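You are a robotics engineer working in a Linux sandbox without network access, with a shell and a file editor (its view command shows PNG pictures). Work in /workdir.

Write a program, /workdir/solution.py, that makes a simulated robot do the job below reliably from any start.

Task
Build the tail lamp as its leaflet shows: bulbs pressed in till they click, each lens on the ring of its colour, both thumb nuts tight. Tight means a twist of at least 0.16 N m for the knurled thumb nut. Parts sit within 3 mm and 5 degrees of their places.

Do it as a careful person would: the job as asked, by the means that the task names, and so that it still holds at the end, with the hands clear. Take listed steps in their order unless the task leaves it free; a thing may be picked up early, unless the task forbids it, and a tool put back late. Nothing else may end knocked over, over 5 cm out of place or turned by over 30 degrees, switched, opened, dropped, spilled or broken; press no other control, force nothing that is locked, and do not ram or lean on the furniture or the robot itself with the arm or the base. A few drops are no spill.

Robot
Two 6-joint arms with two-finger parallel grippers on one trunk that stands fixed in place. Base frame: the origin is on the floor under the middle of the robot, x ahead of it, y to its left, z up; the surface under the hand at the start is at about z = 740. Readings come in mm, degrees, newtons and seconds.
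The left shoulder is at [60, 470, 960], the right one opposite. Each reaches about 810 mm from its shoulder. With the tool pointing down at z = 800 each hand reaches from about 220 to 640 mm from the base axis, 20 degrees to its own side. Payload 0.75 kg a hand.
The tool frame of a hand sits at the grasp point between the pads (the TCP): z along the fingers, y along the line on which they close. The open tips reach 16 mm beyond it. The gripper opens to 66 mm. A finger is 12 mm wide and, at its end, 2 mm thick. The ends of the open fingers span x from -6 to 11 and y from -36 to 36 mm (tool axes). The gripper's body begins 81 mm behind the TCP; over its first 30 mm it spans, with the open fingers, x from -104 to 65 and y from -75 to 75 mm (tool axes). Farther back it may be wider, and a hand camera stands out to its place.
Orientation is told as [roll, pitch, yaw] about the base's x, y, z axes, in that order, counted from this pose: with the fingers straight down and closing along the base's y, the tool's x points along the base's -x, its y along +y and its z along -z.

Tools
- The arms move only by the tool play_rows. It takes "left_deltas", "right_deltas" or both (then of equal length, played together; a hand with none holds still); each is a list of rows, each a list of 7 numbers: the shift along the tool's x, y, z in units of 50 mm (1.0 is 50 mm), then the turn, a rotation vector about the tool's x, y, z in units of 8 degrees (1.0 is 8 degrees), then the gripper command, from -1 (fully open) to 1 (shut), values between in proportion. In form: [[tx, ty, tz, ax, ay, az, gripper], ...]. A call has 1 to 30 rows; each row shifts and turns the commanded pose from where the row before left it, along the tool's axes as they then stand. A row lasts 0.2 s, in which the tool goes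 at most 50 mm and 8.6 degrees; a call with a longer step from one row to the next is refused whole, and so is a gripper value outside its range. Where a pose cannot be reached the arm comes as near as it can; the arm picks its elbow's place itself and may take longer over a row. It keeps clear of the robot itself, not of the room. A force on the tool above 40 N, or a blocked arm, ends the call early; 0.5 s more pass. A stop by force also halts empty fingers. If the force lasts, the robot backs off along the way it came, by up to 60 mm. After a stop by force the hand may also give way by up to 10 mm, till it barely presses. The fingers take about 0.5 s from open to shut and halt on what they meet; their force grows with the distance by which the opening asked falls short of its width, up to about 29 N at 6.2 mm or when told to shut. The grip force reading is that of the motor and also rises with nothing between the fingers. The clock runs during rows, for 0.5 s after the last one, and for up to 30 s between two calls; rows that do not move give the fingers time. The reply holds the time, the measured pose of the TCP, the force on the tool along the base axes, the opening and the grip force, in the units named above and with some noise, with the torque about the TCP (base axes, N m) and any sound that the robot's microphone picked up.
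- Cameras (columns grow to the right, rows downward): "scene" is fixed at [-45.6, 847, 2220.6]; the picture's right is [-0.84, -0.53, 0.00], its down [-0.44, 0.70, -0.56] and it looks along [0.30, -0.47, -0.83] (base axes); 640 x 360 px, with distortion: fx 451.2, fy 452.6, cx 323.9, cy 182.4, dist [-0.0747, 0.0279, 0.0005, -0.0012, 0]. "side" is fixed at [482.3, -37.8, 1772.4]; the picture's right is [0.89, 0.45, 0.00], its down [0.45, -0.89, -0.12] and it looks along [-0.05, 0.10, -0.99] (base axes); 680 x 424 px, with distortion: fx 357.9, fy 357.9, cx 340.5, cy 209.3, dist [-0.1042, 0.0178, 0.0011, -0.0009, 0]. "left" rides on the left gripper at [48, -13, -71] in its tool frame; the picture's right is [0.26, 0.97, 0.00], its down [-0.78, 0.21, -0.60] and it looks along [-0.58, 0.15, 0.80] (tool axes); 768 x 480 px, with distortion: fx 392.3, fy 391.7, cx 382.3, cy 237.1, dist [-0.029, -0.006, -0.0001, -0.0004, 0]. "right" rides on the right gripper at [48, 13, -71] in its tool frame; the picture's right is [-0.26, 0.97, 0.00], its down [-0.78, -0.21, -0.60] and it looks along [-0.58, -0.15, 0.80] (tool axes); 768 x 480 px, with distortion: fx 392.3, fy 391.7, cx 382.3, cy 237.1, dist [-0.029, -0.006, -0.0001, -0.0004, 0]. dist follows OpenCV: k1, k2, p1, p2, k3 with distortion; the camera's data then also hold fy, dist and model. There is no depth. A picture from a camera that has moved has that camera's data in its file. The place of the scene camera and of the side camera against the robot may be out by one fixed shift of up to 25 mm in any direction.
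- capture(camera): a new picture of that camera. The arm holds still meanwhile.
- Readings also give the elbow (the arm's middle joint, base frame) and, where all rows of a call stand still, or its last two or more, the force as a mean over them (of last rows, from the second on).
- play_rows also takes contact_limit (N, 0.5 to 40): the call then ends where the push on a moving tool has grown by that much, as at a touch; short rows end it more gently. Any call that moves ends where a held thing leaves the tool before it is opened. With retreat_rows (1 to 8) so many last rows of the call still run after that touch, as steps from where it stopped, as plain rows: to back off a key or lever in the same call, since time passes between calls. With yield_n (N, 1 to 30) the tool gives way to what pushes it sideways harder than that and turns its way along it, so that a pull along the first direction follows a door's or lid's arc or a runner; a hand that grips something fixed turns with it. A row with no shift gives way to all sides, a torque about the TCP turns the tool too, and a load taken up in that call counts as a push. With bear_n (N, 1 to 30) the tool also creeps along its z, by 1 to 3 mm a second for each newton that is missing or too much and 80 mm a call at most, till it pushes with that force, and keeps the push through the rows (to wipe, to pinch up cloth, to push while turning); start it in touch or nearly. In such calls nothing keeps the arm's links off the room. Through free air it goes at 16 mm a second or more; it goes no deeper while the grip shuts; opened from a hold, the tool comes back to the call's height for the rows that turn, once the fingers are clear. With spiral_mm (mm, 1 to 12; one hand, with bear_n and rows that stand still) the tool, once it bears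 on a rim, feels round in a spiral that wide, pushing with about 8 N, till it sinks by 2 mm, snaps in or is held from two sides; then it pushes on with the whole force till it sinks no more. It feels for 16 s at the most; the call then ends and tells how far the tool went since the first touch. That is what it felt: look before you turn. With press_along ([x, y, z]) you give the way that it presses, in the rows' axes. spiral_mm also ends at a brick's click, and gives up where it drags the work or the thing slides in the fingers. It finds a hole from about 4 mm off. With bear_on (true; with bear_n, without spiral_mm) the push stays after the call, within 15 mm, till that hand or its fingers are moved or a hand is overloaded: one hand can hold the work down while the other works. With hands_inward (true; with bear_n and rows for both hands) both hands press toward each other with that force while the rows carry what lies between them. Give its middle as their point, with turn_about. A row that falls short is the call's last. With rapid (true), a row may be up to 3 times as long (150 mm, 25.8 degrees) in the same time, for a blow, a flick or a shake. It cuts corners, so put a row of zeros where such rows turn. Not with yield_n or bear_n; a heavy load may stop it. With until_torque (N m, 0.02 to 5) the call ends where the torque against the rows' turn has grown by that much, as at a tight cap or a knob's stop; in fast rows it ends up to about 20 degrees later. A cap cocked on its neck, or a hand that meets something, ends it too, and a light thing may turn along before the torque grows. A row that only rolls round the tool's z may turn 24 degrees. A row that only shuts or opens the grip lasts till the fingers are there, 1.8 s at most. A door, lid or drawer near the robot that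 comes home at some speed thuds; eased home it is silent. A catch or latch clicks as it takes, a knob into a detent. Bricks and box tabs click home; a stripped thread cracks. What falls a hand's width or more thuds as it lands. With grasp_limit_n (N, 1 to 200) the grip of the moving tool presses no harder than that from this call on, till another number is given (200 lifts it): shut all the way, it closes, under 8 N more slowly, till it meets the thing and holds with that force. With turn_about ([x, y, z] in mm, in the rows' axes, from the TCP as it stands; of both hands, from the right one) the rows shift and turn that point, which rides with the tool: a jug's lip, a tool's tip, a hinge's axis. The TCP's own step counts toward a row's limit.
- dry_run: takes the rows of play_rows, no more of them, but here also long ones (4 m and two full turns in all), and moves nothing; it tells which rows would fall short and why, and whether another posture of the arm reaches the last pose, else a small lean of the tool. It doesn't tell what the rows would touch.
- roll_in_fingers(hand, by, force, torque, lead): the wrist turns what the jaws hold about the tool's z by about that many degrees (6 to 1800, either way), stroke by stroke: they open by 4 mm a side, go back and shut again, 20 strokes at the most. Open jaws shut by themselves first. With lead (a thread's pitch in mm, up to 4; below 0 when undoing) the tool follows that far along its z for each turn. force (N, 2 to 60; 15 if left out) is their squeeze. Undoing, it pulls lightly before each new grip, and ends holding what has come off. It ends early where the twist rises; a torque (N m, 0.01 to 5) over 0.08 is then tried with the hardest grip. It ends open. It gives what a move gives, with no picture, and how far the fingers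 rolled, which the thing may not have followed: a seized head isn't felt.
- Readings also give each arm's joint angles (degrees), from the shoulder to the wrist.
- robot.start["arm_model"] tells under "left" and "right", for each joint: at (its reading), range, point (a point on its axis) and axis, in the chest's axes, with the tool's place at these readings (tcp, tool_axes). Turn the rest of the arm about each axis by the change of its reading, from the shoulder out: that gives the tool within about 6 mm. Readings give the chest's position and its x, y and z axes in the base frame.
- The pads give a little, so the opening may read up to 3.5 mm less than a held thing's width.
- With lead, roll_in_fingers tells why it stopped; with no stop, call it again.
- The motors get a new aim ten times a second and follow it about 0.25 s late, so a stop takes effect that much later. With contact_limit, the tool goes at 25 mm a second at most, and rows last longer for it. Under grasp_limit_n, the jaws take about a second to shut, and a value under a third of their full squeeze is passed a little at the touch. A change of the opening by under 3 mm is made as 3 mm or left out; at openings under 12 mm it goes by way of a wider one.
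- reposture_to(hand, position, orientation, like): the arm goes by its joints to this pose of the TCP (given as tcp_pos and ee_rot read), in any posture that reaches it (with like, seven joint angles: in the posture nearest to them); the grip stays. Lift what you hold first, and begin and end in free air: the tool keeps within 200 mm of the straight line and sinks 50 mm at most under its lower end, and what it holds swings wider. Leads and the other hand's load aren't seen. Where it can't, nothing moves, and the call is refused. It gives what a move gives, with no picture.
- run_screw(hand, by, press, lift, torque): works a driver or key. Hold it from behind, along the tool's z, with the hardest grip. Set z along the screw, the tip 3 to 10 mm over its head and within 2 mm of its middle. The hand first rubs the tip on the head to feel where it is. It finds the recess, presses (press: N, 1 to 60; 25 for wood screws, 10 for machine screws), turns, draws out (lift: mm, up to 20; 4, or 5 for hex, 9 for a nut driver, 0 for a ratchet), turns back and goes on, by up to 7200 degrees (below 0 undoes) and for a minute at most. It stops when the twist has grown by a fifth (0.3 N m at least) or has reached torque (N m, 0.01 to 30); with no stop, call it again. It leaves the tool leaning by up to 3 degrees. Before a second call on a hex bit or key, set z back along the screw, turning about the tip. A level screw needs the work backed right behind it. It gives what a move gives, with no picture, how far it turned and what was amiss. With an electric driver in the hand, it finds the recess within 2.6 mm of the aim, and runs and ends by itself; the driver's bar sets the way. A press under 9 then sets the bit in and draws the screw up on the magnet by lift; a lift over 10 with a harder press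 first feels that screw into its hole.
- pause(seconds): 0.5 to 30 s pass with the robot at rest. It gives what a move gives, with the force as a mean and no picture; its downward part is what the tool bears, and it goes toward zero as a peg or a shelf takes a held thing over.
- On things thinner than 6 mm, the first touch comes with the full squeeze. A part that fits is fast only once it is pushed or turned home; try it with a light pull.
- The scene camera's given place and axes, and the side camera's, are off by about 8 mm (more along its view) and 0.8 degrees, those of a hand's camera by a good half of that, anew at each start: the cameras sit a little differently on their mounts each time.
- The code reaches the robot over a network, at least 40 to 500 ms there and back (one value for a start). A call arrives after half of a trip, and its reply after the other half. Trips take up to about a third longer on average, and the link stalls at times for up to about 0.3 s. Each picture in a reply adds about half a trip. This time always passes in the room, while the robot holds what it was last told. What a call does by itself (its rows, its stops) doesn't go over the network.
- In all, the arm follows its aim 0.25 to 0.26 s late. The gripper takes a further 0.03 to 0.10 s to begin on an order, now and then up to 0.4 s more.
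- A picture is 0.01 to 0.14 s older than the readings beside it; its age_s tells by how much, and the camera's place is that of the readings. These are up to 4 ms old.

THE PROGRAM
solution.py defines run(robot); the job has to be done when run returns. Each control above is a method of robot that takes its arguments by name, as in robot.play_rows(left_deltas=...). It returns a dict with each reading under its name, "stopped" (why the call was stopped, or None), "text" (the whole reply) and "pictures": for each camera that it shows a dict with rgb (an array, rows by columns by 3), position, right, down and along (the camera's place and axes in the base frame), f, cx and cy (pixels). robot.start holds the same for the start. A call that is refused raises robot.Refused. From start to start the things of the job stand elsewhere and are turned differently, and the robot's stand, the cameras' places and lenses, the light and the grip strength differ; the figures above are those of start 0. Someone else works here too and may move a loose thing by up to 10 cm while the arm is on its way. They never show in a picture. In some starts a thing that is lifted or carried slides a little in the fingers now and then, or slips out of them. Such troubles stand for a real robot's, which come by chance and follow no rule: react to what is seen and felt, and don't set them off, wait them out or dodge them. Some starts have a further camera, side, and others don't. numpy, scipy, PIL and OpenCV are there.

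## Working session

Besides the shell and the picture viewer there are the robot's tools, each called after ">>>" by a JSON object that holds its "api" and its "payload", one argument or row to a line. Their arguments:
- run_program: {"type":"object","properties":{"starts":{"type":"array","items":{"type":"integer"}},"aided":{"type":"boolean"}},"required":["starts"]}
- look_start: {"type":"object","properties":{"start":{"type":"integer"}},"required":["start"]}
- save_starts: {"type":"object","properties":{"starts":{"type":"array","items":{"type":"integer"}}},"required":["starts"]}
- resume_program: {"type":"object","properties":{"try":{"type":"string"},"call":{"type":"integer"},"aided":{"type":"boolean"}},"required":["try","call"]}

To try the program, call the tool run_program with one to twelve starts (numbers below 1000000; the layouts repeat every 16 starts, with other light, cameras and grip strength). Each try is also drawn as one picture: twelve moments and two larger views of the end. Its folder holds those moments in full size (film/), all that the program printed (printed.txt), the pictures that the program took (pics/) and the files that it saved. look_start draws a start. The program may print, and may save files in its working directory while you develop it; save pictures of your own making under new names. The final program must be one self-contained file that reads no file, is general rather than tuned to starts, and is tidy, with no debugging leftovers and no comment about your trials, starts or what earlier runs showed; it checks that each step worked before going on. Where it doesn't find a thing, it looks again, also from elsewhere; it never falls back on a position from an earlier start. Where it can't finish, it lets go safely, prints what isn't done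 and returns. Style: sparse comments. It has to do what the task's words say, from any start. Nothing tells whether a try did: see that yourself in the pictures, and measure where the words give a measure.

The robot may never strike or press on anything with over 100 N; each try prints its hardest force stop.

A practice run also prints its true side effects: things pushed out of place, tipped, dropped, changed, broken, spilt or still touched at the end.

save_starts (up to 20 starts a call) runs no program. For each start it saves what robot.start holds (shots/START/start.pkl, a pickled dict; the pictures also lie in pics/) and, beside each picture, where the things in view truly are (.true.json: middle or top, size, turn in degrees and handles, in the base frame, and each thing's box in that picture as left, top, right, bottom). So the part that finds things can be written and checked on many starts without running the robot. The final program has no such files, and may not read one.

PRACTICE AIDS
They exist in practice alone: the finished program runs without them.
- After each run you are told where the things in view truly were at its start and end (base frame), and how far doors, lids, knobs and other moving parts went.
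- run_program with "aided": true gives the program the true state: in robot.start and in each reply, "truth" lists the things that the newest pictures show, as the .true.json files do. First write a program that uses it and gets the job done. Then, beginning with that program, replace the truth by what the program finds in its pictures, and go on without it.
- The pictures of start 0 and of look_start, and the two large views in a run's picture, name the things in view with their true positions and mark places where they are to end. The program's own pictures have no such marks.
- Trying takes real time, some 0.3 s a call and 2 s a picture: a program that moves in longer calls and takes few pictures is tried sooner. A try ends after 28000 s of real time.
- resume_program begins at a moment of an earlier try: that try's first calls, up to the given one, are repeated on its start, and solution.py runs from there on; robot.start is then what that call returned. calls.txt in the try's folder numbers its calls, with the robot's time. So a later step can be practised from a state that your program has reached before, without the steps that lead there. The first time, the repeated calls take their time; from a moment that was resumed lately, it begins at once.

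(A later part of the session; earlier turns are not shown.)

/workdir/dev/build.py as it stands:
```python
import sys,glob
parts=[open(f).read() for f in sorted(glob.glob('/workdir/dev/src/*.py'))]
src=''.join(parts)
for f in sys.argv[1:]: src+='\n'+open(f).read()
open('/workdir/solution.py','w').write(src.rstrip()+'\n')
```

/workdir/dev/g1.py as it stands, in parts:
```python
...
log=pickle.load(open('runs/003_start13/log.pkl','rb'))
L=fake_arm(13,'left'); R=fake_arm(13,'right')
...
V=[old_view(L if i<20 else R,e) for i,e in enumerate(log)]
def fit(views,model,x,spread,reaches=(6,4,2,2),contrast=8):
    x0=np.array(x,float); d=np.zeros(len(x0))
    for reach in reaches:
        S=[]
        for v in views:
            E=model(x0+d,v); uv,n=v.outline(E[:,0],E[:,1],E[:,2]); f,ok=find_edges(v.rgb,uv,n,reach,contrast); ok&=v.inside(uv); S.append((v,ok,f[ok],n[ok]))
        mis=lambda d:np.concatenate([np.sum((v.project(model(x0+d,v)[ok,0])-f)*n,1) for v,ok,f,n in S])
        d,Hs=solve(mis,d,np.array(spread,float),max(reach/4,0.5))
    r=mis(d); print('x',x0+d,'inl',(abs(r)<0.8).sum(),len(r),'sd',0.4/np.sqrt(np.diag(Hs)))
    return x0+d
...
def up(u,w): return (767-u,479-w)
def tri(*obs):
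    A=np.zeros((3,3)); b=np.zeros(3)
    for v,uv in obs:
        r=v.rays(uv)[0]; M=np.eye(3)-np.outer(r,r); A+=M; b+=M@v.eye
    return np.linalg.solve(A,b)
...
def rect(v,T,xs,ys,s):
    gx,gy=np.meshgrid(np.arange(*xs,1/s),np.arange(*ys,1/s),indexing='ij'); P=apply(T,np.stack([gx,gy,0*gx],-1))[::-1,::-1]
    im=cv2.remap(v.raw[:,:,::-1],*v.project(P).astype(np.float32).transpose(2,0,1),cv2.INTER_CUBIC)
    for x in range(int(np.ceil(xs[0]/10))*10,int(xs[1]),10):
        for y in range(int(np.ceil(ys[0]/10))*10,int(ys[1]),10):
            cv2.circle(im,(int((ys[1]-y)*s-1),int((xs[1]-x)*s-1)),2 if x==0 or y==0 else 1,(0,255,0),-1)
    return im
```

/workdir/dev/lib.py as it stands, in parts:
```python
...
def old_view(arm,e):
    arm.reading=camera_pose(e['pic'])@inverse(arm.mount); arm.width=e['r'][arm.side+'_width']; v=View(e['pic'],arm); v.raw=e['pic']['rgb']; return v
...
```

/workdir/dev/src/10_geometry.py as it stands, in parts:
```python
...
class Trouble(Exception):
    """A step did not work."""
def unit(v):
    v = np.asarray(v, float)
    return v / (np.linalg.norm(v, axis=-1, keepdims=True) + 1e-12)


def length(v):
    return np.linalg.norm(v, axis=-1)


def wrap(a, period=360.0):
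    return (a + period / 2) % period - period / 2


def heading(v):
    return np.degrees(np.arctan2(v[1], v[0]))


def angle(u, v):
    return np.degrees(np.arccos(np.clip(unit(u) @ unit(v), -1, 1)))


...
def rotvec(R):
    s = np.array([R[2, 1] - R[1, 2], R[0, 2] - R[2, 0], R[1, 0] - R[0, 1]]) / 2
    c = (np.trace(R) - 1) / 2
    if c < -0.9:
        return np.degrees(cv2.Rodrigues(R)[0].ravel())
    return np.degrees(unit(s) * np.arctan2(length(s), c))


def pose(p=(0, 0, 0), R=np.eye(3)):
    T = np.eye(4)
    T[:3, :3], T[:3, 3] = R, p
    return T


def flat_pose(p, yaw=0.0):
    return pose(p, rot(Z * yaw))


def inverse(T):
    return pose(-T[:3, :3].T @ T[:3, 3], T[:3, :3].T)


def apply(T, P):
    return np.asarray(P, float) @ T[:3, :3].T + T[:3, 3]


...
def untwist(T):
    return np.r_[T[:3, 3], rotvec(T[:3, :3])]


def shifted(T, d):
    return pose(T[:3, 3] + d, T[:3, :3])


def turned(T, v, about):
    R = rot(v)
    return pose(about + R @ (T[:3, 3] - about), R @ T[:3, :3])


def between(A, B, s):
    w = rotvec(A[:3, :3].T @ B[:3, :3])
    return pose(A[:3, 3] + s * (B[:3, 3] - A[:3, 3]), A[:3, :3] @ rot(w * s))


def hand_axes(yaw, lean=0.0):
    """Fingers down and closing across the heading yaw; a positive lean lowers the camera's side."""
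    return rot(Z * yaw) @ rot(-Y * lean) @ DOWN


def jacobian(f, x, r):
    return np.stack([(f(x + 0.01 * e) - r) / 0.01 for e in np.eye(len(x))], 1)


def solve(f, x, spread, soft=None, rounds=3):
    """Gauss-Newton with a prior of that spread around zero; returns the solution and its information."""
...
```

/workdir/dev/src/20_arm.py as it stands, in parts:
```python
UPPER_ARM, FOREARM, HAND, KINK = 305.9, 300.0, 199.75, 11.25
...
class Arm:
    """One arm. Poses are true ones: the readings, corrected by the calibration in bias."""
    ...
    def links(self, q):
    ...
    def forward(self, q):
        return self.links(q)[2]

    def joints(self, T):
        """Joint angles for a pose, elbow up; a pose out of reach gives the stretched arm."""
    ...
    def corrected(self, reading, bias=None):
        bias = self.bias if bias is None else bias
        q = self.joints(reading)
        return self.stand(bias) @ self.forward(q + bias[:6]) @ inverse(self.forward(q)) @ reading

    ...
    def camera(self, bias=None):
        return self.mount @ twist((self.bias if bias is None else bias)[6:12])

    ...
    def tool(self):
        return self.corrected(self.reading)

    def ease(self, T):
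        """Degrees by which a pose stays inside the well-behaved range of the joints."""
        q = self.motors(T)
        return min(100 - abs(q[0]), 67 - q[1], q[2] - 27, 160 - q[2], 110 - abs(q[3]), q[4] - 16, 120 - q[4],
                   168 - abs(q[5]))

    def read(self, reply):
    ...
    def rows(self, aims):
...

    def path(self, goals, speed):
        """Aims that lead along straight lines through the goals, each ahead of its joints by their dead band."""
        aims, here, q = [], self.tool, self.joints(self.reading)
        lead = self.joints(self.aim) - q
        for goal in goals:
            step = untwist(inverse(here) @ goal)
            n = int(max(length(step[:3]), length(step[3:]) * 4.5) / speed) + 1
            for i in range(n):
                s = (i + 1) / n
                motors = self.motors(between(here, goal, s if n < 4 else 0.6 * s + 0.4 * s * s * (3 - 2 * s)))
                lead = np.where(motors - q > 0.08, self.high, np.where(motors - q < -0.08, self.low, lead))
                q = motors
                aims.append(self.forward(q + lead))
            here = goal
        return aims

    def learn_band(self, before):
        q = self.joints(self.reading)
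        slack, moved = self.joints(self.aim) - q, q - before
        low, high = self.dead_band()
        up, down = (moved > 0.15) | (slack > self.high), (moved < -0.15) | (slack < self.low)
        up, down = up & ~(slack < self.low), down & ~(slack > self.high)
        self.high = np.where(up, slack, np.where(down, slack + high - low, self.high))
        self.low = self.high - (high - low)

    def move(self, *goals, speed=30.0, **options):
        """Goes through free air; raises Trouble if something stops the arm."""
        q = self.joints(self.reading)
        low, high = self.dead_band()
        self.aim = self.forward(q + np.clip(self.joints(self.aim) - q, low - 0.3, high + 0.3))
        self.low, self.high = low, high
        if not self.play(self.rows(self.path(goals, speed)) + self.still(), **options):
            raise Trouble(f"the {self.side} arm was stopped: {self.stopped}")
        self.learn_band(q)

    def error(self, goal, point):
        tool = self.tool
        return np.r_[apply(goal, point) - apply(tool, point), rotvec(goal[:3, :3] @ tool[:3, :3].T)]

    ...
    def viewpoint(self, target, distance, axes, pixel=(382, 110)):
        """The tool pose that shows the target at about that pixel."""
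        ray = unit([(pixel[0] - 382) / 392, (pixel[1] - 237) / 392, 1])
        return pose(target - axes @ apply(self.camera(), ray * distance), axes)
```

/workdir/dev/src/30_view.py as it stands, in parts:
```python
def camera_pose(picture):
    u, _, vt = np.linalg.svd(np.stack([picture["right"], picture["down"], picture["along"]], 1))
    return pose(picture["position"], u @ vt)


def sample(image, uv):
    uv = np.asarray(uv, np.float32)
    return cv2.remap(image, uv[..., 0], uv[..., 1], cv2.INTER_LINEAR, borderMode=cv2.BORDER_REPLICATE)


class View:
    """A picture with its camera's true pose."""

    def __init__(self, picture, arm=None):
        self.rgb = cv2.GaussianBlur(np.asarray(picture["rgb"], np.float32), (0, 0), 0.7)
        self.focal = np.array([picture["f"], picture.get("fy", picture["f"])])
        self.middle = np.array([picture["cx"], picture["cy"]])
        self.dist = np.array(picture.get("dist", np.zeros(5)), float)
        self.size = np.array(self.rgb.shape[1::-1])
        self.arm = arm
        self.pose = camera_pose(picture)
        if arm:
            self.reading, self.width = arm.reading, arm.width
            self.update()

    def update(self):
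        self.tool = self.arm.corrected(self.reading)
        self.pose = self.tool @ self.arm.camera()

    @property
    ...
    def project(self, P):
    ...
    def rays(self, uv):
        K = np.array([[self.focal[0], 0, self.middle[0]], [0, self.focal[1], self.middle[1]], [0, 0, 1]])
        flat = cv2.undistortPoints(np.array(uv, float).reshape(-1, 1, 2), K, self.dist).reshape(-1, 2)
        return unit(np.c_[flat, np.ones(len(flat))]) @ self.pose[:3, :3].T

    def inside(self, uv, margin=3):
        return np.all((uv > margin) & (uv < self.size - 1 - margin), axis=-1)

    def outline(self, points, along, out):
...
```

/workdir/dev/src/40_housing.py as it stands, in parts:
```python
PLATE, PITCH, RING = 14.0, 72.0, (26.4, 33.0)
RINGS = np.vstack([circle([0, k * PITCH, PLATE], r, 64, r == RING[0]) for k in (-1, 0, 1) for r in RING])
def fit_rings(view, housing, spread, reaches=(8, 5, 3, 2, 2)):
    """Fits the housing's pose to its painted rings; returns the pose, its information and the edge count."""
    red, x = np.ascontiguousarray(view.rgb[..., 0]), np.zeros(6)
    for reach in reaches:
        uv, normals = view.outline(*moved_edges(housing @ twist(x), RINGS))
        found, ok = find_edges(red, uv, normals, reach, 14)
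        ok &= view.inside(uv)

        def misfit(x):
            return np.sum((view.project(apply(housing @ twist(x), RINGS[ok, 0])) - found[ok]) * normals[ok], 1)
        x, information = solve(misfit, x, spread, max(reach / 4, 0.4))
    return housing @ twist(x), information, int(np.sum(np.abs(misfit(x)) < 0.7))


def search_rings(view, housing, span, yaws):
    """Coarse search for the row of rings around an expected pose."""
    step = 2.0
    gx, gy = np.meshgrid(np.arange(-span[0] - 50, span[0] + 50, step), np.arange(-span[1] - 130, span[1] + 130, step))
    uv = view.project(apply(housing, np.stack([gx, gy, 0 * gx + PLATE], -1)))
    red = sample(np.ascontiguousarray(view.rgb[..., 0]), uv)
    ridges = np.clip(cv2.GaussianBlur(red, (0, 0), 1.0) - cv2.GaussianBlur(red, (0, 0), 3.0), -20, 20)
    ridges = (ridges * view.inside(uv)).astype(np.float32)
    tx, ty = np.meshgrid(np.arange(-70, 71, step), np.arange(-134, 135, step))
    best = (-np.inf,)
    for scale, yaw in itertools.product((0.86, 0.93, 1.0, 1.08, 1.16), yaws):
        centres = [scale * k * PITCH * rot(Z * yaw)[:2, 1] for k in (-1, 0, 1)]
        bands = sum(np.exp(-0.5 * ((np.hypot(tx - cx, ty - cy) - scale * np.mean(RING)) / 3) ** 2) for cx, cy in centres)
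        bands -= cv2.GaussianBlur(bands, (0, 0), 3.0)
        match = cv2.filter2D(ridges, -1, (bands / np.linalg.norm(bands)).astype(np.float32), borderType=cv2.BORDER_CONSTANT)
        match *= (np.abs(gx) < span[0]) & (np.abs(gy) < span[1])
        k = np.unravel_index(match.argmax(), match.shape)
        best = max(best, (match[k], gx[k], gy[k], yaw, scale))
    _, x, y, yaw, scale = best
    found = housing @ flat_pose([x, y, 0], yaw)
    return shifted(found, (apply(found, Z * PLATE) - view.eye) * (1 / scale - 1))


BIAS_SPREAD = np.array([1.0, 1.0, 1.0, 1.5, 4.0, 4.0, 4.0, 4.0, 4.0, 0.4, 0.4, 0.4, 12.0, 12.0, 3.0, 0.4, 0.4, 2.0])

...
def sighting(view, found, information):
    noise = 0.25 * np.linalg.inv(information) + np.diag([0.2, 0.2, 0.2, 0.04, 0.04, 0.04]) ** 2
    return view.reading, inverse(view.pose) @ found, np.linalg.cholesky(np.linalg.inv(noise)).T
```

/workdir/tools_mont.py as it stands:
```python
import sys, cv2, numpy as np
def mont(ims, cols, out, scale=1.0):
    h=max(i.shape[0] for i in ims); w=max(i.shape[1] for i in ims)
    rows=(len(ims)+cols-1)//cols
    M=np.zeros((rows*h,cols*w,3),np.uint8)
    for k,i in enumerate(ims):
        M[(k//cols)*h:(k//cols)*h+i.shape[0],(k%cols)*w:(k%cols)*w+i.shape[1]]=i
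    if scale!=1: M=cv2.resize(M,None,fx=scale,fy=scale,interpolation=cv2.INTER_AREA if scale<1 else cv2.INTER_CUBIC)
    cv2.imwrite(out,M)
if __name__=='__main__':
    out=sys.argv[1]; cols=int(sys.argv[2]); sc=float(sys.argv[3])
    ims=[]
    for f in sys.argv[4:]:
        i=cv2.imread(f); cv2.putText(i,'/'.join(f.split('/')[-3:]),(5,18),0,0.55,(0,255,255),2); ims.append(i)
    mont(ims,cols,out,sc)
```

View /workdir/tmp/a.png

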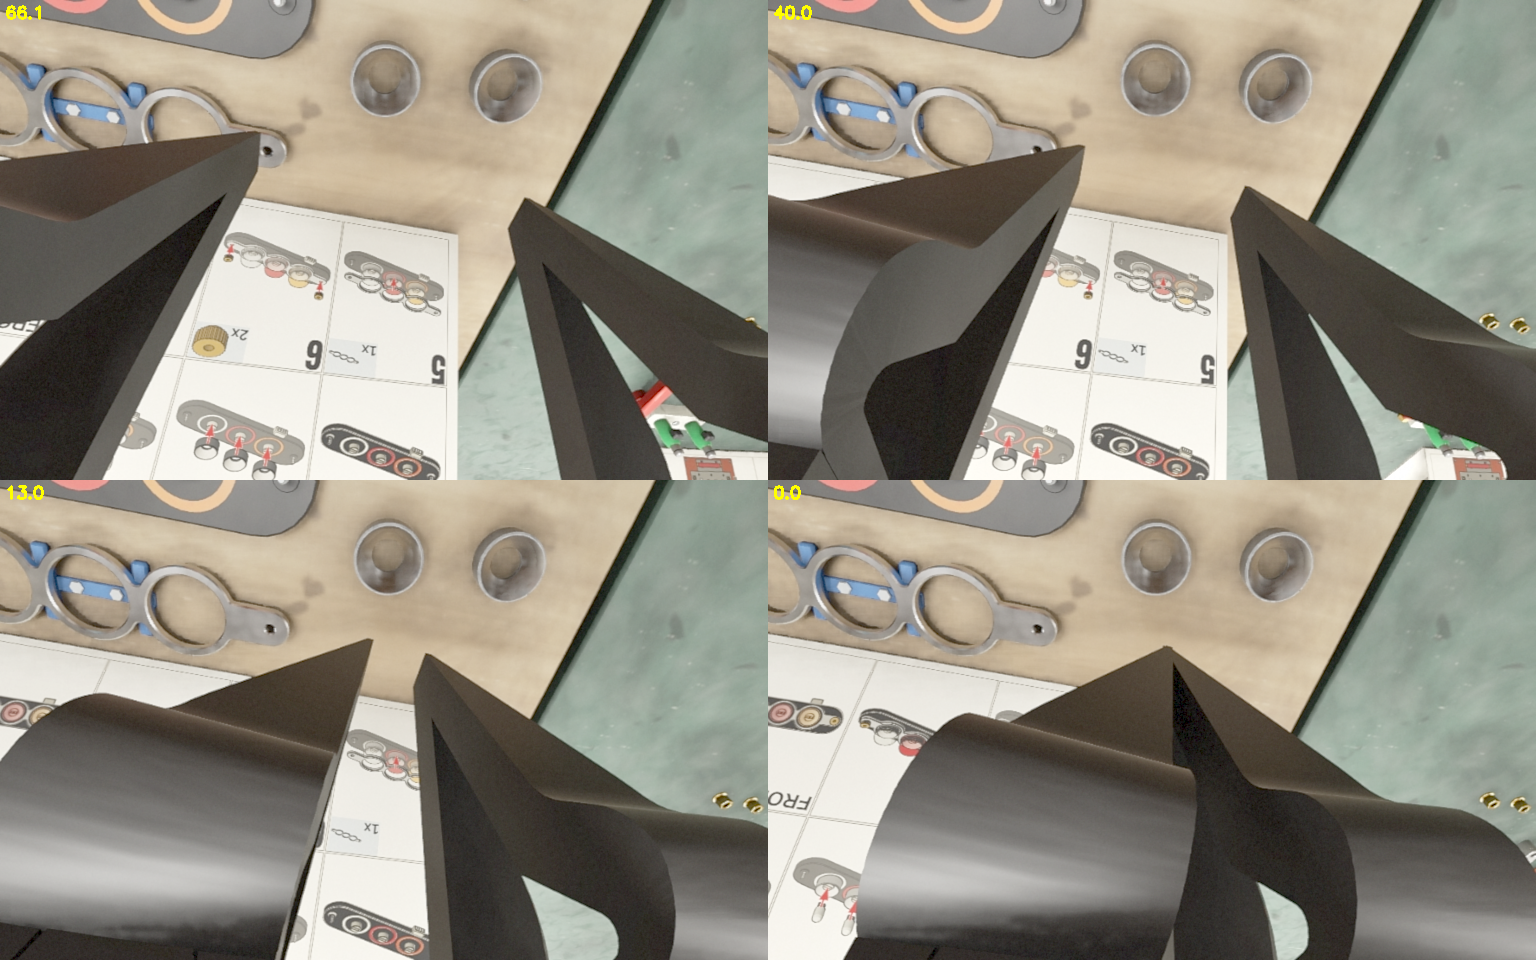

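```bash
cd /workdir && cat > dev/g7.py <<'E'
exec(open('/workdir/dev/g1.py').read())
D=pickle.load(open('runs/004_start13/log.pkl','rb'))
ims=[]
for a,k in((L,'L'),(R,'R')):
  for sg in (1,-1):
    v=old_view(a,D[k][0]); v.raw=(255*(v.raw/255.)**0.5).astype(np.uint8)
    T=v.tool@pose([0,sg*33,0],np.stack([Z,X,Y],1))
    ims.append(rect(v,T,(-60,22),(-25,35),6.3))
mont(ims,4,'tmp/a.png')
# outer edge of the finger from several openings
def T3(obs,sg):
    A=np.zeros((3,3)); b=np.zeros(3)
    for w,uv in obs:
        v=old_view(L,D['L'][0]); v.pose=L.camera(); r=v.rays(uv)[0]; M=np.eye(3)-np.outer(r,r); A+=M; b+=M@(v.eye-sg*w/2*Y)
    return np.linalg.solve(A,b)
print('left finger crease',T3([(66.1,(85,219)),(40,(975-768,246)),(13,(335,753-480)),(0,(1165-768,767-480))],-1))
print('left tip',T3([(66.1,(260,133)),(40,(1083-768,147)),(13,(372,640-480)),(0,(1170-768,648-480))],-1))
print('right tip',T3([(66.1,(527,199)),(40,(1247-768,187)),(13,(428,654-480))],1))
print('right tip2',T3([(66.1,(509,229)),(40,(1231-768,216)),(13,(414,685-480))],1))
print('left outer crease',T3([(13,(160,705-480)),(0,(1018-768,722-480)),(40,(800-768,201))],-1))
print('right outer crease',T3([(13,(655,810-480)),(0,(1372-768,802-480)),(40,(1490-768,341))],1))
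E
python dev/g7.py
```

```text
[396.97 103.52 740.  ] [396.97 103.52 740.  ] 6.000000000000001
left finger crease [ 18.77  -5.95 -37.64]
left tip [ 8.94 -0.32 14.41]
right tip [ 8.27  0.37 15.74]
right tip2 [-0.74 -0.42 15.16]
left outer crease [ 21.95 -22.28 -39.57]
right outer crease [ 17.03  24.32 -34.78]
```

View /workdir/tmp/a.png

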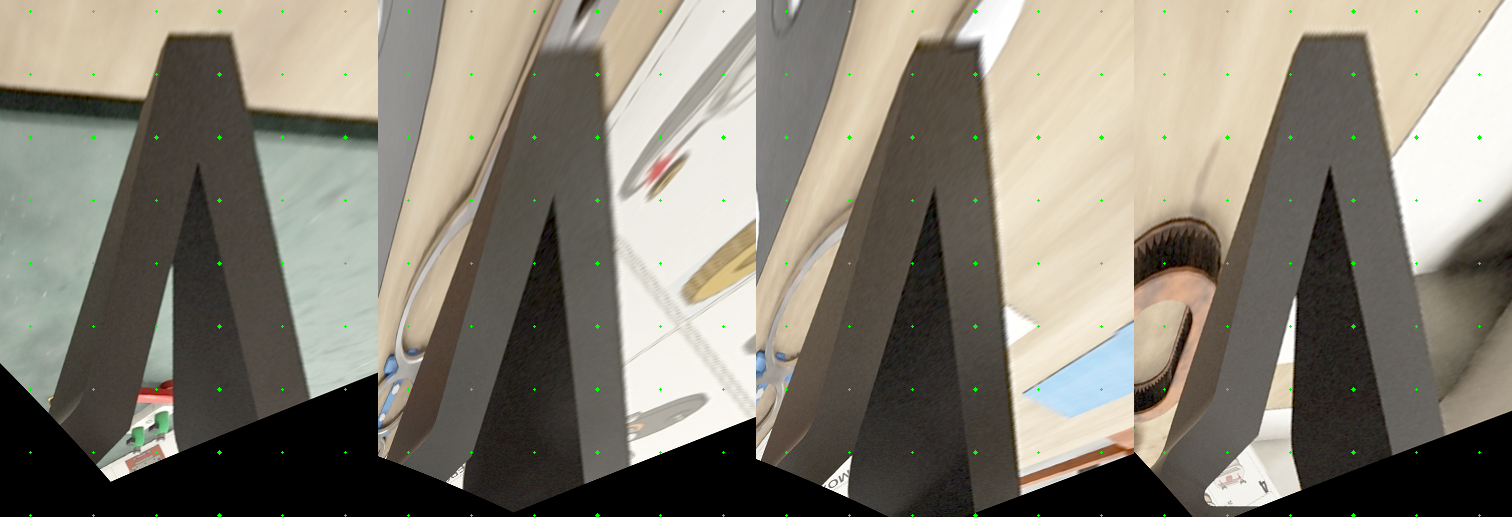

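```bash
cd /workdir && df -h . | tail -1; ls runs/003_start13 runs/003_start13/pics | head -30; cat runs/003_start13/pics/$(ls runs/003_start13/pics | grep json | sed -n 6p); echo; head -12 runs/003_start13/calls.txt | cut -c1-200; du -sh runs/*; python - <<'E'
import pickle
print([ (s,pickle.load(open(f'/workdir/shots/{s}/start.pkl','rb'))['left_tcp_pos'],pickle.load(open(f'/workdir/shots/{s}/start.pkl','rb'))['right_tcp_pos']) for s in range(16)])
E
```

```text
/dev/vda        252G  1.9G   80G   3% /
runs/003_start13:
calls.txt
film
film.png
log.pkl
pics
printed.txt
solution.py

runs/003_start13/pics:
000_left.json
000_left.png
000_right.json
000_right.png
000_scene.json
000_scene.png
000_side.json
000_side.png
003_left.json
003_left.png
006_left.json
006_left.png
008_left.json
008_left.png
010_left.json
010_left.png
013_left.json
013_left.png
015_left.json
015_left.png
{"position": [468.9, 281.5, 1083.6], "right": [-0.238, 0.9647, -0.1131], "down": [0.4564, 0.2139, 0.8637], "along": [0.8574, 0.154, -0.4911], "f": 392.3, "cx": 382.3, "cy": 237.1, "fy": 391.7, "dist": [-0.029, -0.006, -0.0001, -0.0004, 0], "model": "radial", "age_s": 0.043}
1 2.2 s play_rows
2 3.9 s play_rows
3 4.1 s capture
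4 6.3 s play_rows
5 6.5 s capture
6 8.5 s play_rows
7 8.7 s capture
8 10.9 s play_rows
9 11.1 s capture
10 12.9 s play_rows
11 13.1 s capture
12 15.1 s play_rows
7.4M	runs/002_start0
43M	runs/003_start13
175M	runs/004_start13
180M	runs/004_start9
6.8M	runs/005_start4
7.3M	runs/005_start9
[(0, [417.9, 351.7, 1024.2], [284.8, -46.9, 1076.1]), (1, [319.9, 149.5, 1016.1], [330.6, -122.1, 1043.2]), (2, [284.3, 49.0, 1078.1], [392.6, -301.2, 1010.2]), (3, [332.6, 117.1, 1013.3], [328.5, -127.9, 993.3]), (4, [371.0, 191.6, 1025.0], [270.6, -99.5, 1059.1]), (5, [409.3, 317.6, 1053.9], [279.2, -69.3, 951.9]), (6, [364.3, 255.2, 1006.7], [287.1, -16.9, 1013.6]), (7, [262.5, 121.7, 1069.5], [333.7, -113.0, 1001.5]), (8, [280.7, 66.1, 1070.3], [435.9, -293.8, 996.5]), (9, [277.7, 80.9, 1077.8], [398.6, -239.0, 1019.4]), (10, [368.5, 196.5, 1015.5], [317.0, -154.2, 1048.6]), (11, [386.3, 228.5, 972.4], [335.8, -106.5, 1022.2]), (12, [339.1, 95.7, 989.6], [332.8, -251.1, 1017.4]), (13, [305.3, 177.6, 1076.8], [279.2, -71.2, 1068.3]), (14, [310.8, 168.5, 1067.9], [331.8, -118.5, 1052.4]), (15, [280.9, 64.3, 1081.1], [353.9, -220.1, 1059.4])]
```

```bash
cd /workdir && cat > dev/g8.py <<'E'
exec(open('/workdir/dev/g1.py').read())
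ALL=pickle.load(open('tmp/all.pkl','rb'))
for s,T in ALL.items():
    h=[t for t in T if 'housing' in t['name']][0]; Hh=flat_pose([*h['centre'][:2],740],h['yaw']+90)@flat_pose([5,0,0])
    b=[t for t in T if 'bezel' in t['name']][0]; Bz=flat_pose([*b['centre'][:2],740],wrap(b['yaw']+90,180))
    print(s,end=' ')
    for t in T:
        if any(k in t['name'] for k in('housing','bezel','bulb','lens','nut','reflector')): continue
        Tl=flat_pose([*t['centre'][:2],740],t['yaw']); a,c=np.array(t['size'][:2])/2
        C=apply(inverse(Bz)@Tl,[[i*a,j*c,0] for i in(-1,1) for j in(-1,1)]); C=C[np.argsort(C[:,0])]
        if 'tail' in t['name']: print('| lamp leaflet front',C[:2,:2].round().tolist(),end=' ')
        elif np.min(length(C[:,:2]))<300: print('|',t['name'][:12],t['size'],C[:2,:2].round().tolist(),end=' ')
    print()
p=tri((V[5],up(1125-768,79)),(V[10],up(297,170)));print(p)
print(tri((V[5],up(1108-768,217)),(V[10],up(288,307))))
E
python dev/g8.py | cut -c1-230
```

```text
[396.97 103.52 740.  ] [396.97 103.52 740.  ] 6.000000000000001
0 
1 
2 | kit box leaf [420.0, 193.0, 265.0] [[33.0, -580.0], [33.0, -160.0]] 
3 
4 
5 | lamp leaflet front [[72.0, 338.0], [109.0, -80.0]] 
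6 
7 | kit box leaf [420.0, 193.0, 265.0] [[36.0, -160.0], [36.0, -580.0]] 
8 | kit box leaf [420.0, 193.0, 265.0] [[32.0, -581.0], [33.0, -161.0]] 
9 | kit box leaf [420.0, 193.0, 265.0] [[36.0, -579.0], [36.0, -159.0]] 
10 | lamp leaflet front [[85.0, 318.0], [144.0, -98.0]] 
11 | lamp leaflet front [[55.0, 317.0], [120.0, -98.0]] | kit box leaf [420.0, 193.0, 265.0] [[37.0, -579.0], [37.0, -159.0]] 
12 
13 | lamp leaflet front [[52.0, 317.0], [52.0, -103.0]] 
14 
15 | kit box leaf [420.0, 193.0, 265.0] [[34.0, -580.0], [34.0, -160.0]] 
[484.04 150.18 946.88]
[548.37 218.81 751.27]
```

```bash
cd /workdir && rm -f runs/004_start*/pics/*.png && python - <<'E'
import re
p='dev/src/40_housing.py'; s=open(p).read()
s=s.replace("PLATE, PITCH, RING = 14.0, 72.0, (26.4, 33.0)","TABLE, PLATE, PITCH, RING = 740.0, 16.2, 72.0, (26.4, 33.0)")
s=s.replace("        ok &= view.inside(uv)\n","        ok &= view.sees(uv)\n")
s=s.replace("""    red = sample(np.ascontiguousarray(view.rgb[..., 0]), uv)
    ridges = np.clip(cv2.GaussianBlur(red, (0, 0), 1.0) - cv2.GaussianBlur(red, (0, 0), 3.0), -20, 20)
    ridges = (ridges * view.inside(uv)).astype(np.float32)
""","""    red = np.log(sample(np.ascontiguousarray(view.rgb[..., 0]), uv) + 10)
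    ridges = np.clip(cv2.GaussianBlur(red, (0, 0), 1.0) - cv2.GaussianBlur(red, (0, 0), 3.0), -0.3, 0.4)
    ridges = (ridges * view.sees(uv)).astype(np.float32)
""")
s=s.replace("12.0, 12.0, 3.0, 0.4, 0.4, 2.0])","40.0, 40.0, 8.0, 0.4, 0.4, 5.0])")
open(p,'w').write(s)
p='dev/src/30_view.py'; s=open(p).read()
s=s.replace('''class View:
    """A picture with its camera's true pose."""

    def __init__(self, picture, arm=None):''','''def finger_points(opening, sections):
    """Corners of both fingers' cross-sections in the tool frame."""
    return np.array([[[x, side * (opening / 2 + y), z] for z, x0, x1, thickness in sections
                      for x in (x0, x1) for y in (0, thickness)] for side in (-1, 1)])


FINGER = [(16, -2.5, 9.5, 2), (-37, -14, 21, 24), (-42, -20, 29, 31), (-62, -22, 34, 33)]


class View:
    """A hand camera's picture with its true pose."""

    def __init__(self, picture, arm):''')
s=s.replace('''        self.arm = arm
        self.pose = camera_pose(picture)
        if arm:
            self.reading, self.width = arm.reading, arm.width
            self.update()

    def update(self):
        self.tool = self.arm.corrected(self.reading)
        self.pose = self.tool @ self.arm.camera()
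''','''        self.arm, self.reading, self.width = arm, arm.reading, arm.width
        self.update()

    def update(self):
        self.tool = self.arm.corrected(self.reading)
        self.pose = self.tool @ self.arm.camera()
        self.clear = np.ones(self.rgb.shape[:2], np.uint8)
        for sections in zip(FINGER, FINGER[1:]):
            for corners in finger_points(self.width, sections):
                uv = np.clip(self.project(apply(self.tool, corners)), -4000, 4000).astype(np.int32)
                cv2.fillConvexPoly(self.clear, cv2.convexHull(uv), 0)
        self.clear = cv2.erode(self.clear, np.ones((13, 13), np.uint8), borderValue=0)
''')
s=s.replace('''    def inside(self, uv, margin=3):
        return np.all((uv > margin) & (uv < self.size - 1 - margin), axis=-1)
''','''    def sees(self, uv):
        uv = np.clip(uv, 0, self.size - 1).astype(int)
        return self.clear[uv[..., 1], uv[..., 0]] > 0
''')
open(p,'w').write(s)
E
sed -i 's/v.inside(uv)/v.sees(uv)/' dev/g1.py
cat > dev/g6.py <<'E'
exec(open('/workdir/dev/g1.py').read())
D=pickle.load(open('runs/004_start13/log.pkl','rb'))
ims=[]
for a,k,i in ((L,'L',0),(L,'L',2),(L,'L',4),(R,'R',0),(R,'R',3),(R,'R',5)):
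    v=old_view(a,D[k][i]); im=(255*(v.raw[:,:,::-1]/255.)**0.5).astype(np.uint8).copy(); im[v.clear==0,2]=200
    ims.append(im)
mont(ims,3,'tmp/a.png',0.6)
E
python dev/g6.py
```

```text
[396.97 103.52 740.  ] [396.97 103.52 740.  ] 6.000000000000001
```

View /workdir/tmp/a.png

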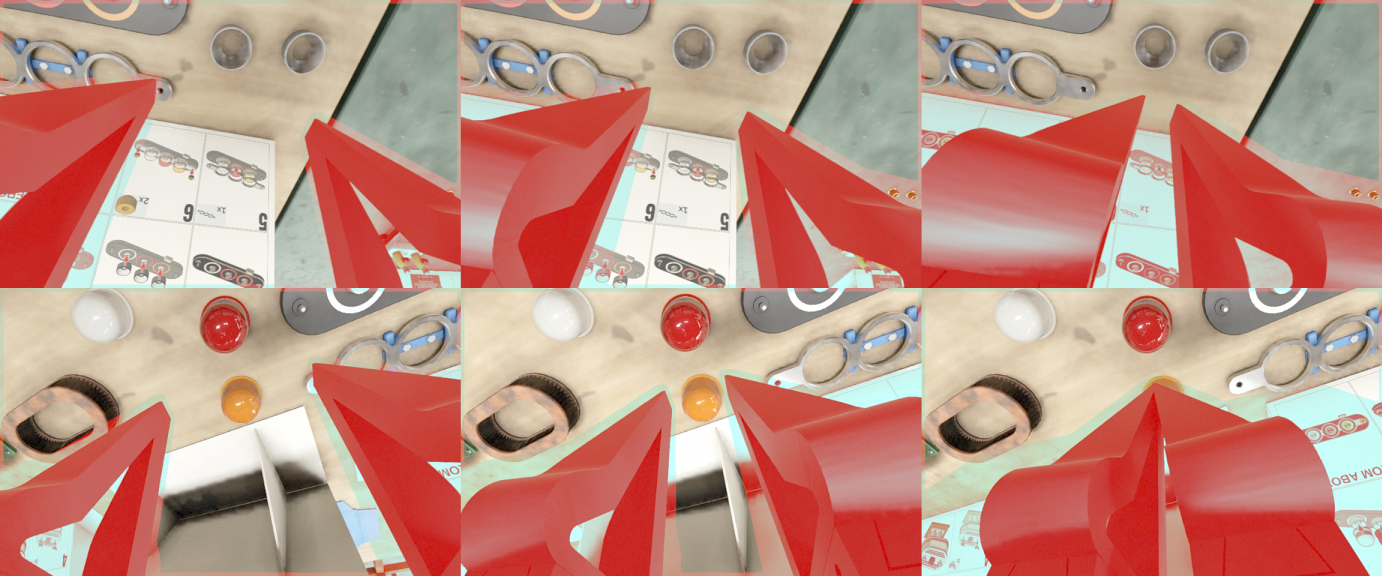

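```bash
cd /workdir && python - <<'E'
p='dev/src/30_view.py'; s=open(p).read()
s=s.replace('''[[[x, side * (opening / 2 + y), z] for z, x0, x1, thickness in sections
                      for x in (x0, x1) for y in (0, thickness)] for side in (-1, 1)])''','''[[[x, side * (opening / 2 + y), z] for z, xs, ys in sections for x in xs for y in ys]
                     for side in (-1, 1)])''')
s=s.replace("FINGER = [(16, -2.5, 9.5, 2), (-37, -14, 21, 24), (-42, -20, 29, 31), (-62, -22, 34, 33)]","""FINGER = [(16, (-2.5, 9.5), (0, 2)), (3, (-5, 12), (0, 7)), (-12, (-8.5, 15.5), (0.5, 13)),
          (-37, (-14, 21), (2.5, 24)), (-42, (-18, 28), (3, 31)), (-62, (-20, 34), (4, 33))]""")
open(p,'w').write(s)
p='dev/src/20_arm.py'; s=open(p).read()
old=s[s.index("    def path(self"):s.index("    def learn_band")]
new='''    def way(self, start, goal, speed, by_joints=False):
        """Joint angles row by row, along a straight line or straight in the joints."""
        step = untwist(inverse(start) @ goal)
        first, last = self.motors(start), self.motors(goal)
        n = int(max(length(step[:3]), 4.5 * length(step[3:]), 3.5 * np.abs(last - first).max()) / speed) + 1
        shares = np.arange(1, n + 1) / n
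        if n > 3:
            shares = 0.6 * shares + 0.4 * shares ** 2 * (3 - 2 * shares)
        return [first + s * (last - first) if by_joints else self.motors(between(start, goal, s)) for s in shares]

    def path(self, goals, speed, by_joints=False):
        """Aims that lead through the goals, each ahead of its joints by their dead band."""
        aims, q = [], self.joints(self.reading)
        lead = self.joints(self.aim) - q
        for start, goal in zip([self.tool, *goals], goals):
            for motors in self.way(start, goal, speed, by_joints):
                lead = np.where(motors - q > 0.08, self.high, np.where(motors - q < -0.08, self.low, lead))
                q = motors
                aims.append(self.forward(q + lead))
        return aims

'''
s=s.replace(old,new)
s=s.replace("def move(self, *goals, speed=30.0, **options):","def move(self, *goals, speed=30.0, by_joints=False, **options):")
s=s.replace("self.rows(self.path(goals, speed))","self.rows(self.path(goals, speed, by_joints))")
open(p,'w').write(s)
E
cat > dev/src/60_bench.py <<'E'
BODY = np.array([[x, y, z, r] for x, y, z, r in
                 [(0, -62, -96, 18), (0, -30, -96, 20), (0, 0, -96, 22), (0, 30, -96, 20), (0, 62, -96, 18),
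                  (48, 0, -88, 28), (-45, 0, -100, 22), (-88, -22, -97, 18), (-88, 22, -97, 18),
                  (0, 0, -140, 42), (0, 0, -200, 45)]], float)


def hand_spheres(arm, tool, opening):
    """Spheres (x, y, z, radius) that cover the fingers, the hand and the forearm."""
    fingers = finger_points(opening, FINGER).reshape(-1, 3)
    elbow, wrist, _ = arm.links(arm.joints(tool))
    forearm = [[*(wrist + s * (elbow - wrist)), 42] for s in (0.25, 0.5, 0.75, 1)]
    return np.vstack([np.c_[apply(tool, fingers), np.zeros(len(fingers))],
                      np.c_[apply(tool, BODY[:, :3]), BODY[:, 3]], forearm])


def outside(sideways, above):
    """Distance from an upright prism, given the distances from its side and from its top."""
    return np.where((sideways > 0) & (above > 0), np.hypot(sideways, above), np.maximum(sideways, above))


class Bench:
    """What is known of the bench, and safe ways over it."""

    def __init__(self, robot):
        self.robot = robot
        self.left, self.right = self.arms = Arm(robot, "left"), Arm(robot, "right")
        self.housing = flat_pose([450, 0, TABLE])
        self.parts = []

    def other(self, arm):
        return self.right if arm is self.left else self.left

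    def air(self, arm, tool, floor=TABLE + 70):
        """Room between the hand and everything on the bench, the leaflets behind it and the other arm."""
        spheres = hand_spheres(arm, tool, arm.opening)
        P, r = spheres[:, :3], spheres[:, 3]
        x, _, z = apply(inverse(self.housing), P).T
        leaflets = outside(150 + 0.15 * z - x, z - 270)
        other = self.other(arm)
        others = hand_spheres(other, other.tool, other.opening)
        apart = (length(P[:, None] - others[:, :3]) - others[:, 3]).min(1)
        return np.min(np.minimum.reduce([P[:, 2] - floor, leaflets, apart]) - r)

    def travel(self, arm, goal):
        """Moves between two poses above the parts, by a detour if the direct way lacks room."""
        start = arm.tool
        wanted = min(self.air(arm, start) - 3, self.air(arm, goal) - 3, 25)
        back = unit(arm.shoulder - (start[:3, 3] + goal[:3, 3]) / 2) * [1, 1, 0]
        middle = arm.corrected(arm.forward((arm.motors(start) + arm.motors(goal)) / 2))
        routes = [[goal]] + [[shifted(middle, up * Z + near * back), goal]
                             for up, near in ((30, 30), (60, 70), (110, 120))] + [[self.rest(arm), goal]]

        def room(route):
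            return min(self.air(arm, arm.corrected(arm.forward(q))) for a, b in zip([start, *route], route)
                       for q in arm.way(a, b, 40, by_joints=True))
        route = next((r for r in routes if room(r) >= wanted), None) or max(routes, key=room)
        arm.move(*route, speed=40, by_joints=True)

    def rest(self, arm):
        return pose([290, -390 * arm.mirror, TABLE + 270], hand_axes(20 * arm.mirror))

    def park(self, arm):
        if length(arm.tool[:3, 3] - self.rest(arm)[:3, 3]) > 30:
            self.travel(arm, self.rest(arm))

    def facing(self, arm, point):
        return heading(point - arm.shoulder)

    def ring_views(self, arm):
        """Poses from which the arm's camera sees most of the rings."""
        target = apply(self.housing, Z * PLATE)
        view = arm.look()
        for yaw, lean, roll, distance, row in itertools.product((-50, -20, 10, 40, 70), (-12, 10, 30), (-22, 0, 22),
                                                                (210, 310), (80, 210)):
            axes = hand_axes(self.facing(arm, target) - yaw * arm.mirror, lean) @ rot(X * roll)
            tool = arm.viewpoint(target, distance, axes, (382, row))
            if arm.ease(tool) > 11 and self.air(arm, tool) > 35:
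                rings = apply(view.tool @ inverse(tool) @ self.housing, RINGS[:, 0])
                if view.sees(view.project(rings)).mean() > 0.65:
                    yield tool

    def telling_views(self, arm, count):
        """The ring views that together tell most about the arm's errors, in a short tour."""
        def information(tool):
            reading = arm.forward(arm.motors(tool))

            def seen(bias):
                return untwist(inverse(self.housing) @ tool @ arm.camera()
                               @ inverse(arm.corrected(reading, bias) @ arm.camera(bias)) @ self.housing)
            J = jacobian(seen, arm.bias, seen(arm.bias)) / np.array([0.3, 0.3, 0.4, 0.1, 0.3, 0.1])[:, None]
            return J.T @ J
        options = [(tool, information(tool)) for tool in self.ring_views(arm)]
        known, chosen = np.diag(1 / BIAS_SPREAD ** 2), []
        while options and len(chosen) < count:
            tool, gain = options.pop(int(np.argmax([np.linalg.slogdet(known + gain)[1] for _, gain in options])))
            known = known + gain
            chosen.append(tool)
        q = arm.joints(arm.reading)
        while chosen:
            tool = chosen.pop(int(np.argmin([length(arm.motors(t) - q) for t in chosen])))
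            q = arm.motors(tool)
            yield tool

    def find_housing(self, arm, known):
        """Looks from one place after another until the rings show; returns the view and the fit."""
        for dx, dy, yaw in ((0, 0, 25), (-50, 0, 0), (0, 110, 25), (0, -110, 25), (70, 0, 40), (-90, 0, 50), (0, 0, -15)):
            target = apply(self.housing, [dx, dy, PLATE])
            options = [arm.viewpoint(target, 370, hand_axes(yaw * arm.mirror, lean), (382, 100)) for lean in range(0, 50, 5)]
            tool = next((t for t in options if arm.ease(t) > 10 and self.air(arm, t) > 35), None)
            if tool is None:
                continue
            self.travel(arm, tool)
            view = arm.look()
            guess = search_rings(view, self.housing, (70, 70) if known else (140, 220), range(-24, 25, 3))
            found, information, count = fit_rings(view, guess, [30, 30, 30, 8, 8, 8])
            if count > 210 and angle(found[:3, 2], Z) < 12:
                return view, found, information
        raise Trouble("the housing was not found")

    def calibrate(self, arm, known):
        """Learns the arm's reading errors from views of the housing; the first arm also fixes the housing's place."""
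        view, found, information = self.find_housing(arm, known)
        if not known:
            level = turned(found, -rotvec(found[:3, :3]) * [1, 1, 0], view.tool[:3, 3] - HAND * view.tool[:3, 2])
            self.housing = flat_pose([*level[:2, 3], TABLE], heading(level[:3, 0]))
        sightings = [sighting(view, found, information)]
        calibrate(arm, self.housing, sightings)
        for tool in self.telling_views(arm, 12):
            self.travel(arm, tool)
            view = arm.look()
            guess = search_rings(view, self.housing, (30, 30), (-4, 0, 4)) if len(sightings) < 5 else self.housing
            found, information, count = fit_rings(view, guess, [20, 20, 20, 6, 6, 6])
            if count > 190:
                sightings.append(sighting(view, found, information))
                misfit = calibrate(arm, self.housing, sightings)
        if len(sightings) < 7 or np.median(misfit) > 3:
            raise Trouble(f"the {arm.side} arm could not be calibrated")
        print(arm.side, len(sightings), misfit.round(1), arm.bias.round(1))

    def survey_views(self, arm, shift=0):
        for x, y in ((230, 110), (230, 340), (350, 340), (480, 340), (590, 330), (480, 130), (350, 110)):
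            target = np.array([x + shift, -arm.mirror * y, TABLE])
            options = [arm.viewpoint(target, 300, hand_axes(yaw * arm.mirror, lean), (382, 100))
                       for lean in range(-15, 45, 5) for yaw in (15, 40)]
            tool = next((t for t in options if arm.ease(t) > 8 and self.air(arm, t) > 25), None)
            if tool is not None:
                self.travel(arm, tool)
                yield arm.look()


E
cat > dev/log.py <<'E'
import pickle as _pk, time as _tm, traceback as _tb, sys as _sys
np.set_printoptions(precision=2, suppress=True, linewidth=220)
LOG = []
STATE = {"clock": 0, "calls": 0, "bench": None, "truth": None}
class Proxy:
    def __init__(self, robot):
        self._r = robot; self.start = robot.start; self.Refused = robot.Refused
    def __getattr__(self, name):
        f = getattr(self._r, name)
        def call(**kw):
            r = f(**kw)
            STATE["calls"] += 1; STATE["clock"] = r.get("clock", STATE["clock"]); STATE["last"] = r
            if r.get("stopped"): print(f"   [{STATE['calls']}] {name} stopped: {r['stopped']}")
            return r
        return call
_look = Arm.look
def look(self):
    v = _look(self); r = STATE["last"]; b = STATE["bench"]
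    f = _sys._getframe(1); tag = []
    while f and len(tag) < 4: tag.append(f.f_code.co_name); f = f.f_back
    v.index = len(LOG)
    LOG.append(dict(call=STATE["calls"], side=self.side, tag=tag, bias=self.bias.copy(), width=self.width, truth=r.get("truth"),
                    housing=b.housing.copy() if b else None, other=(b.other(self).reading, b.other(self).bias.copy(), b.other(self).width) if b else None,
                    note=STATE.get("note"), mount=self.mount))
    return v
Arm.look = look
def logged(robot, job):
    t = _tm.time()
    try:
        job(Proxy(robot))
    except Exception:
        _tb.print_exc(file=_sys.stdout)
    b = STATE["bench"]
    _pk.dump(dict(views=LOG, bias={a.side: a.bias for a in b.arms} if b else None, housing=b.housing if b else None,
                  truth=robot.start.get("truth")), open("log.pkl", "wb"))
    print("calls", STATE["calls"], "pictures", len(LOG), "clock", STATE["clock"], "real", round(_tm.time() - t), "cpu", round(_tm.process_time()))
E
cat > dev/t1.py <<'E'
_move = Arm.move
def move(self, *goals, **kw):
    _move(self, *goals, **kw); print(f"  {self.side[0]} move err", self.error(goals[-1], (0, 0, 0)), "q", self.joints(self.reading).round())
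Arm.move = move
def job(robot):
    b = STATE["bench"] = Bench(robot)
    b.park(b.right)
    b.calibrate(b.left, False)
    for v in b.survey_views(b.left): pass
    b.park(b.left)
    b.calibrate(b.right, True)
    for v in b.survey_views(b.right): pass
    b.park(b.right)
def run(robot): logged(robot, job)
E
python dev/build.py dev/log.py dev/t1.py && cat > dev/t1o.py <<'E'
exec(open('/workdir/dev/lib.py').read())
st=pickle.load(open('shots/4/start.pkl','rb'))
for s in (4,1,12,6):
  h=[t for t in pickle.load(open('tmp/all.pkl','rb'))[s] if 'housing' in t['name']][0]
  b=Bench(types.SimpleNamespace(start=st)); b.housing=flat_pose([*h['centre'][:2],740],h['yaw']+90)
  for a in b.arms: a.reading=b.rest(a)
  for a in b.arms:
    a.look=lambda:View(st['pictures'][a.side],a)
    t=time.time(); n=len(list(b.ring_views(a))); V=list(b.telling_views(a,12)); print(s,a.side,n,time.time()-t,np.ptp([a.motors(T) for T in V],axis=0))
E
python dev/t1o.py
```

```text
4 left 36 0.2882416248321533 [ 48.35  38.09  63.68  73.69  60.82 191.69]
4 right 58 0.41260504722595215 [ 51.57  47.89  78.65  84.48  73.62 211.43]
1 left 45 0.34102654457092285 [ 51.76  35.42  75.8   76.62  73.39 200.65]
1 right 49 0.3682725429534912 [ 51.71  44.48  74.    81.05  65.45 204.85]
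12 left 28 0.232008695602417 [ 45.35  31.09  50.6   70.51  51.74 182.35]
12 right 75 0.5262746810913086 [ 62.72  55.5   85.76  90.08  64.87 223.9 ]
6 left 75 0.5223262310028076 [ 61.7   51.77  87.47  88.93  77.89 221.54]
6 right 19 0.17867684364318848 [ 43.01  25.71  37.73  63.94  40.51 173.59]
```

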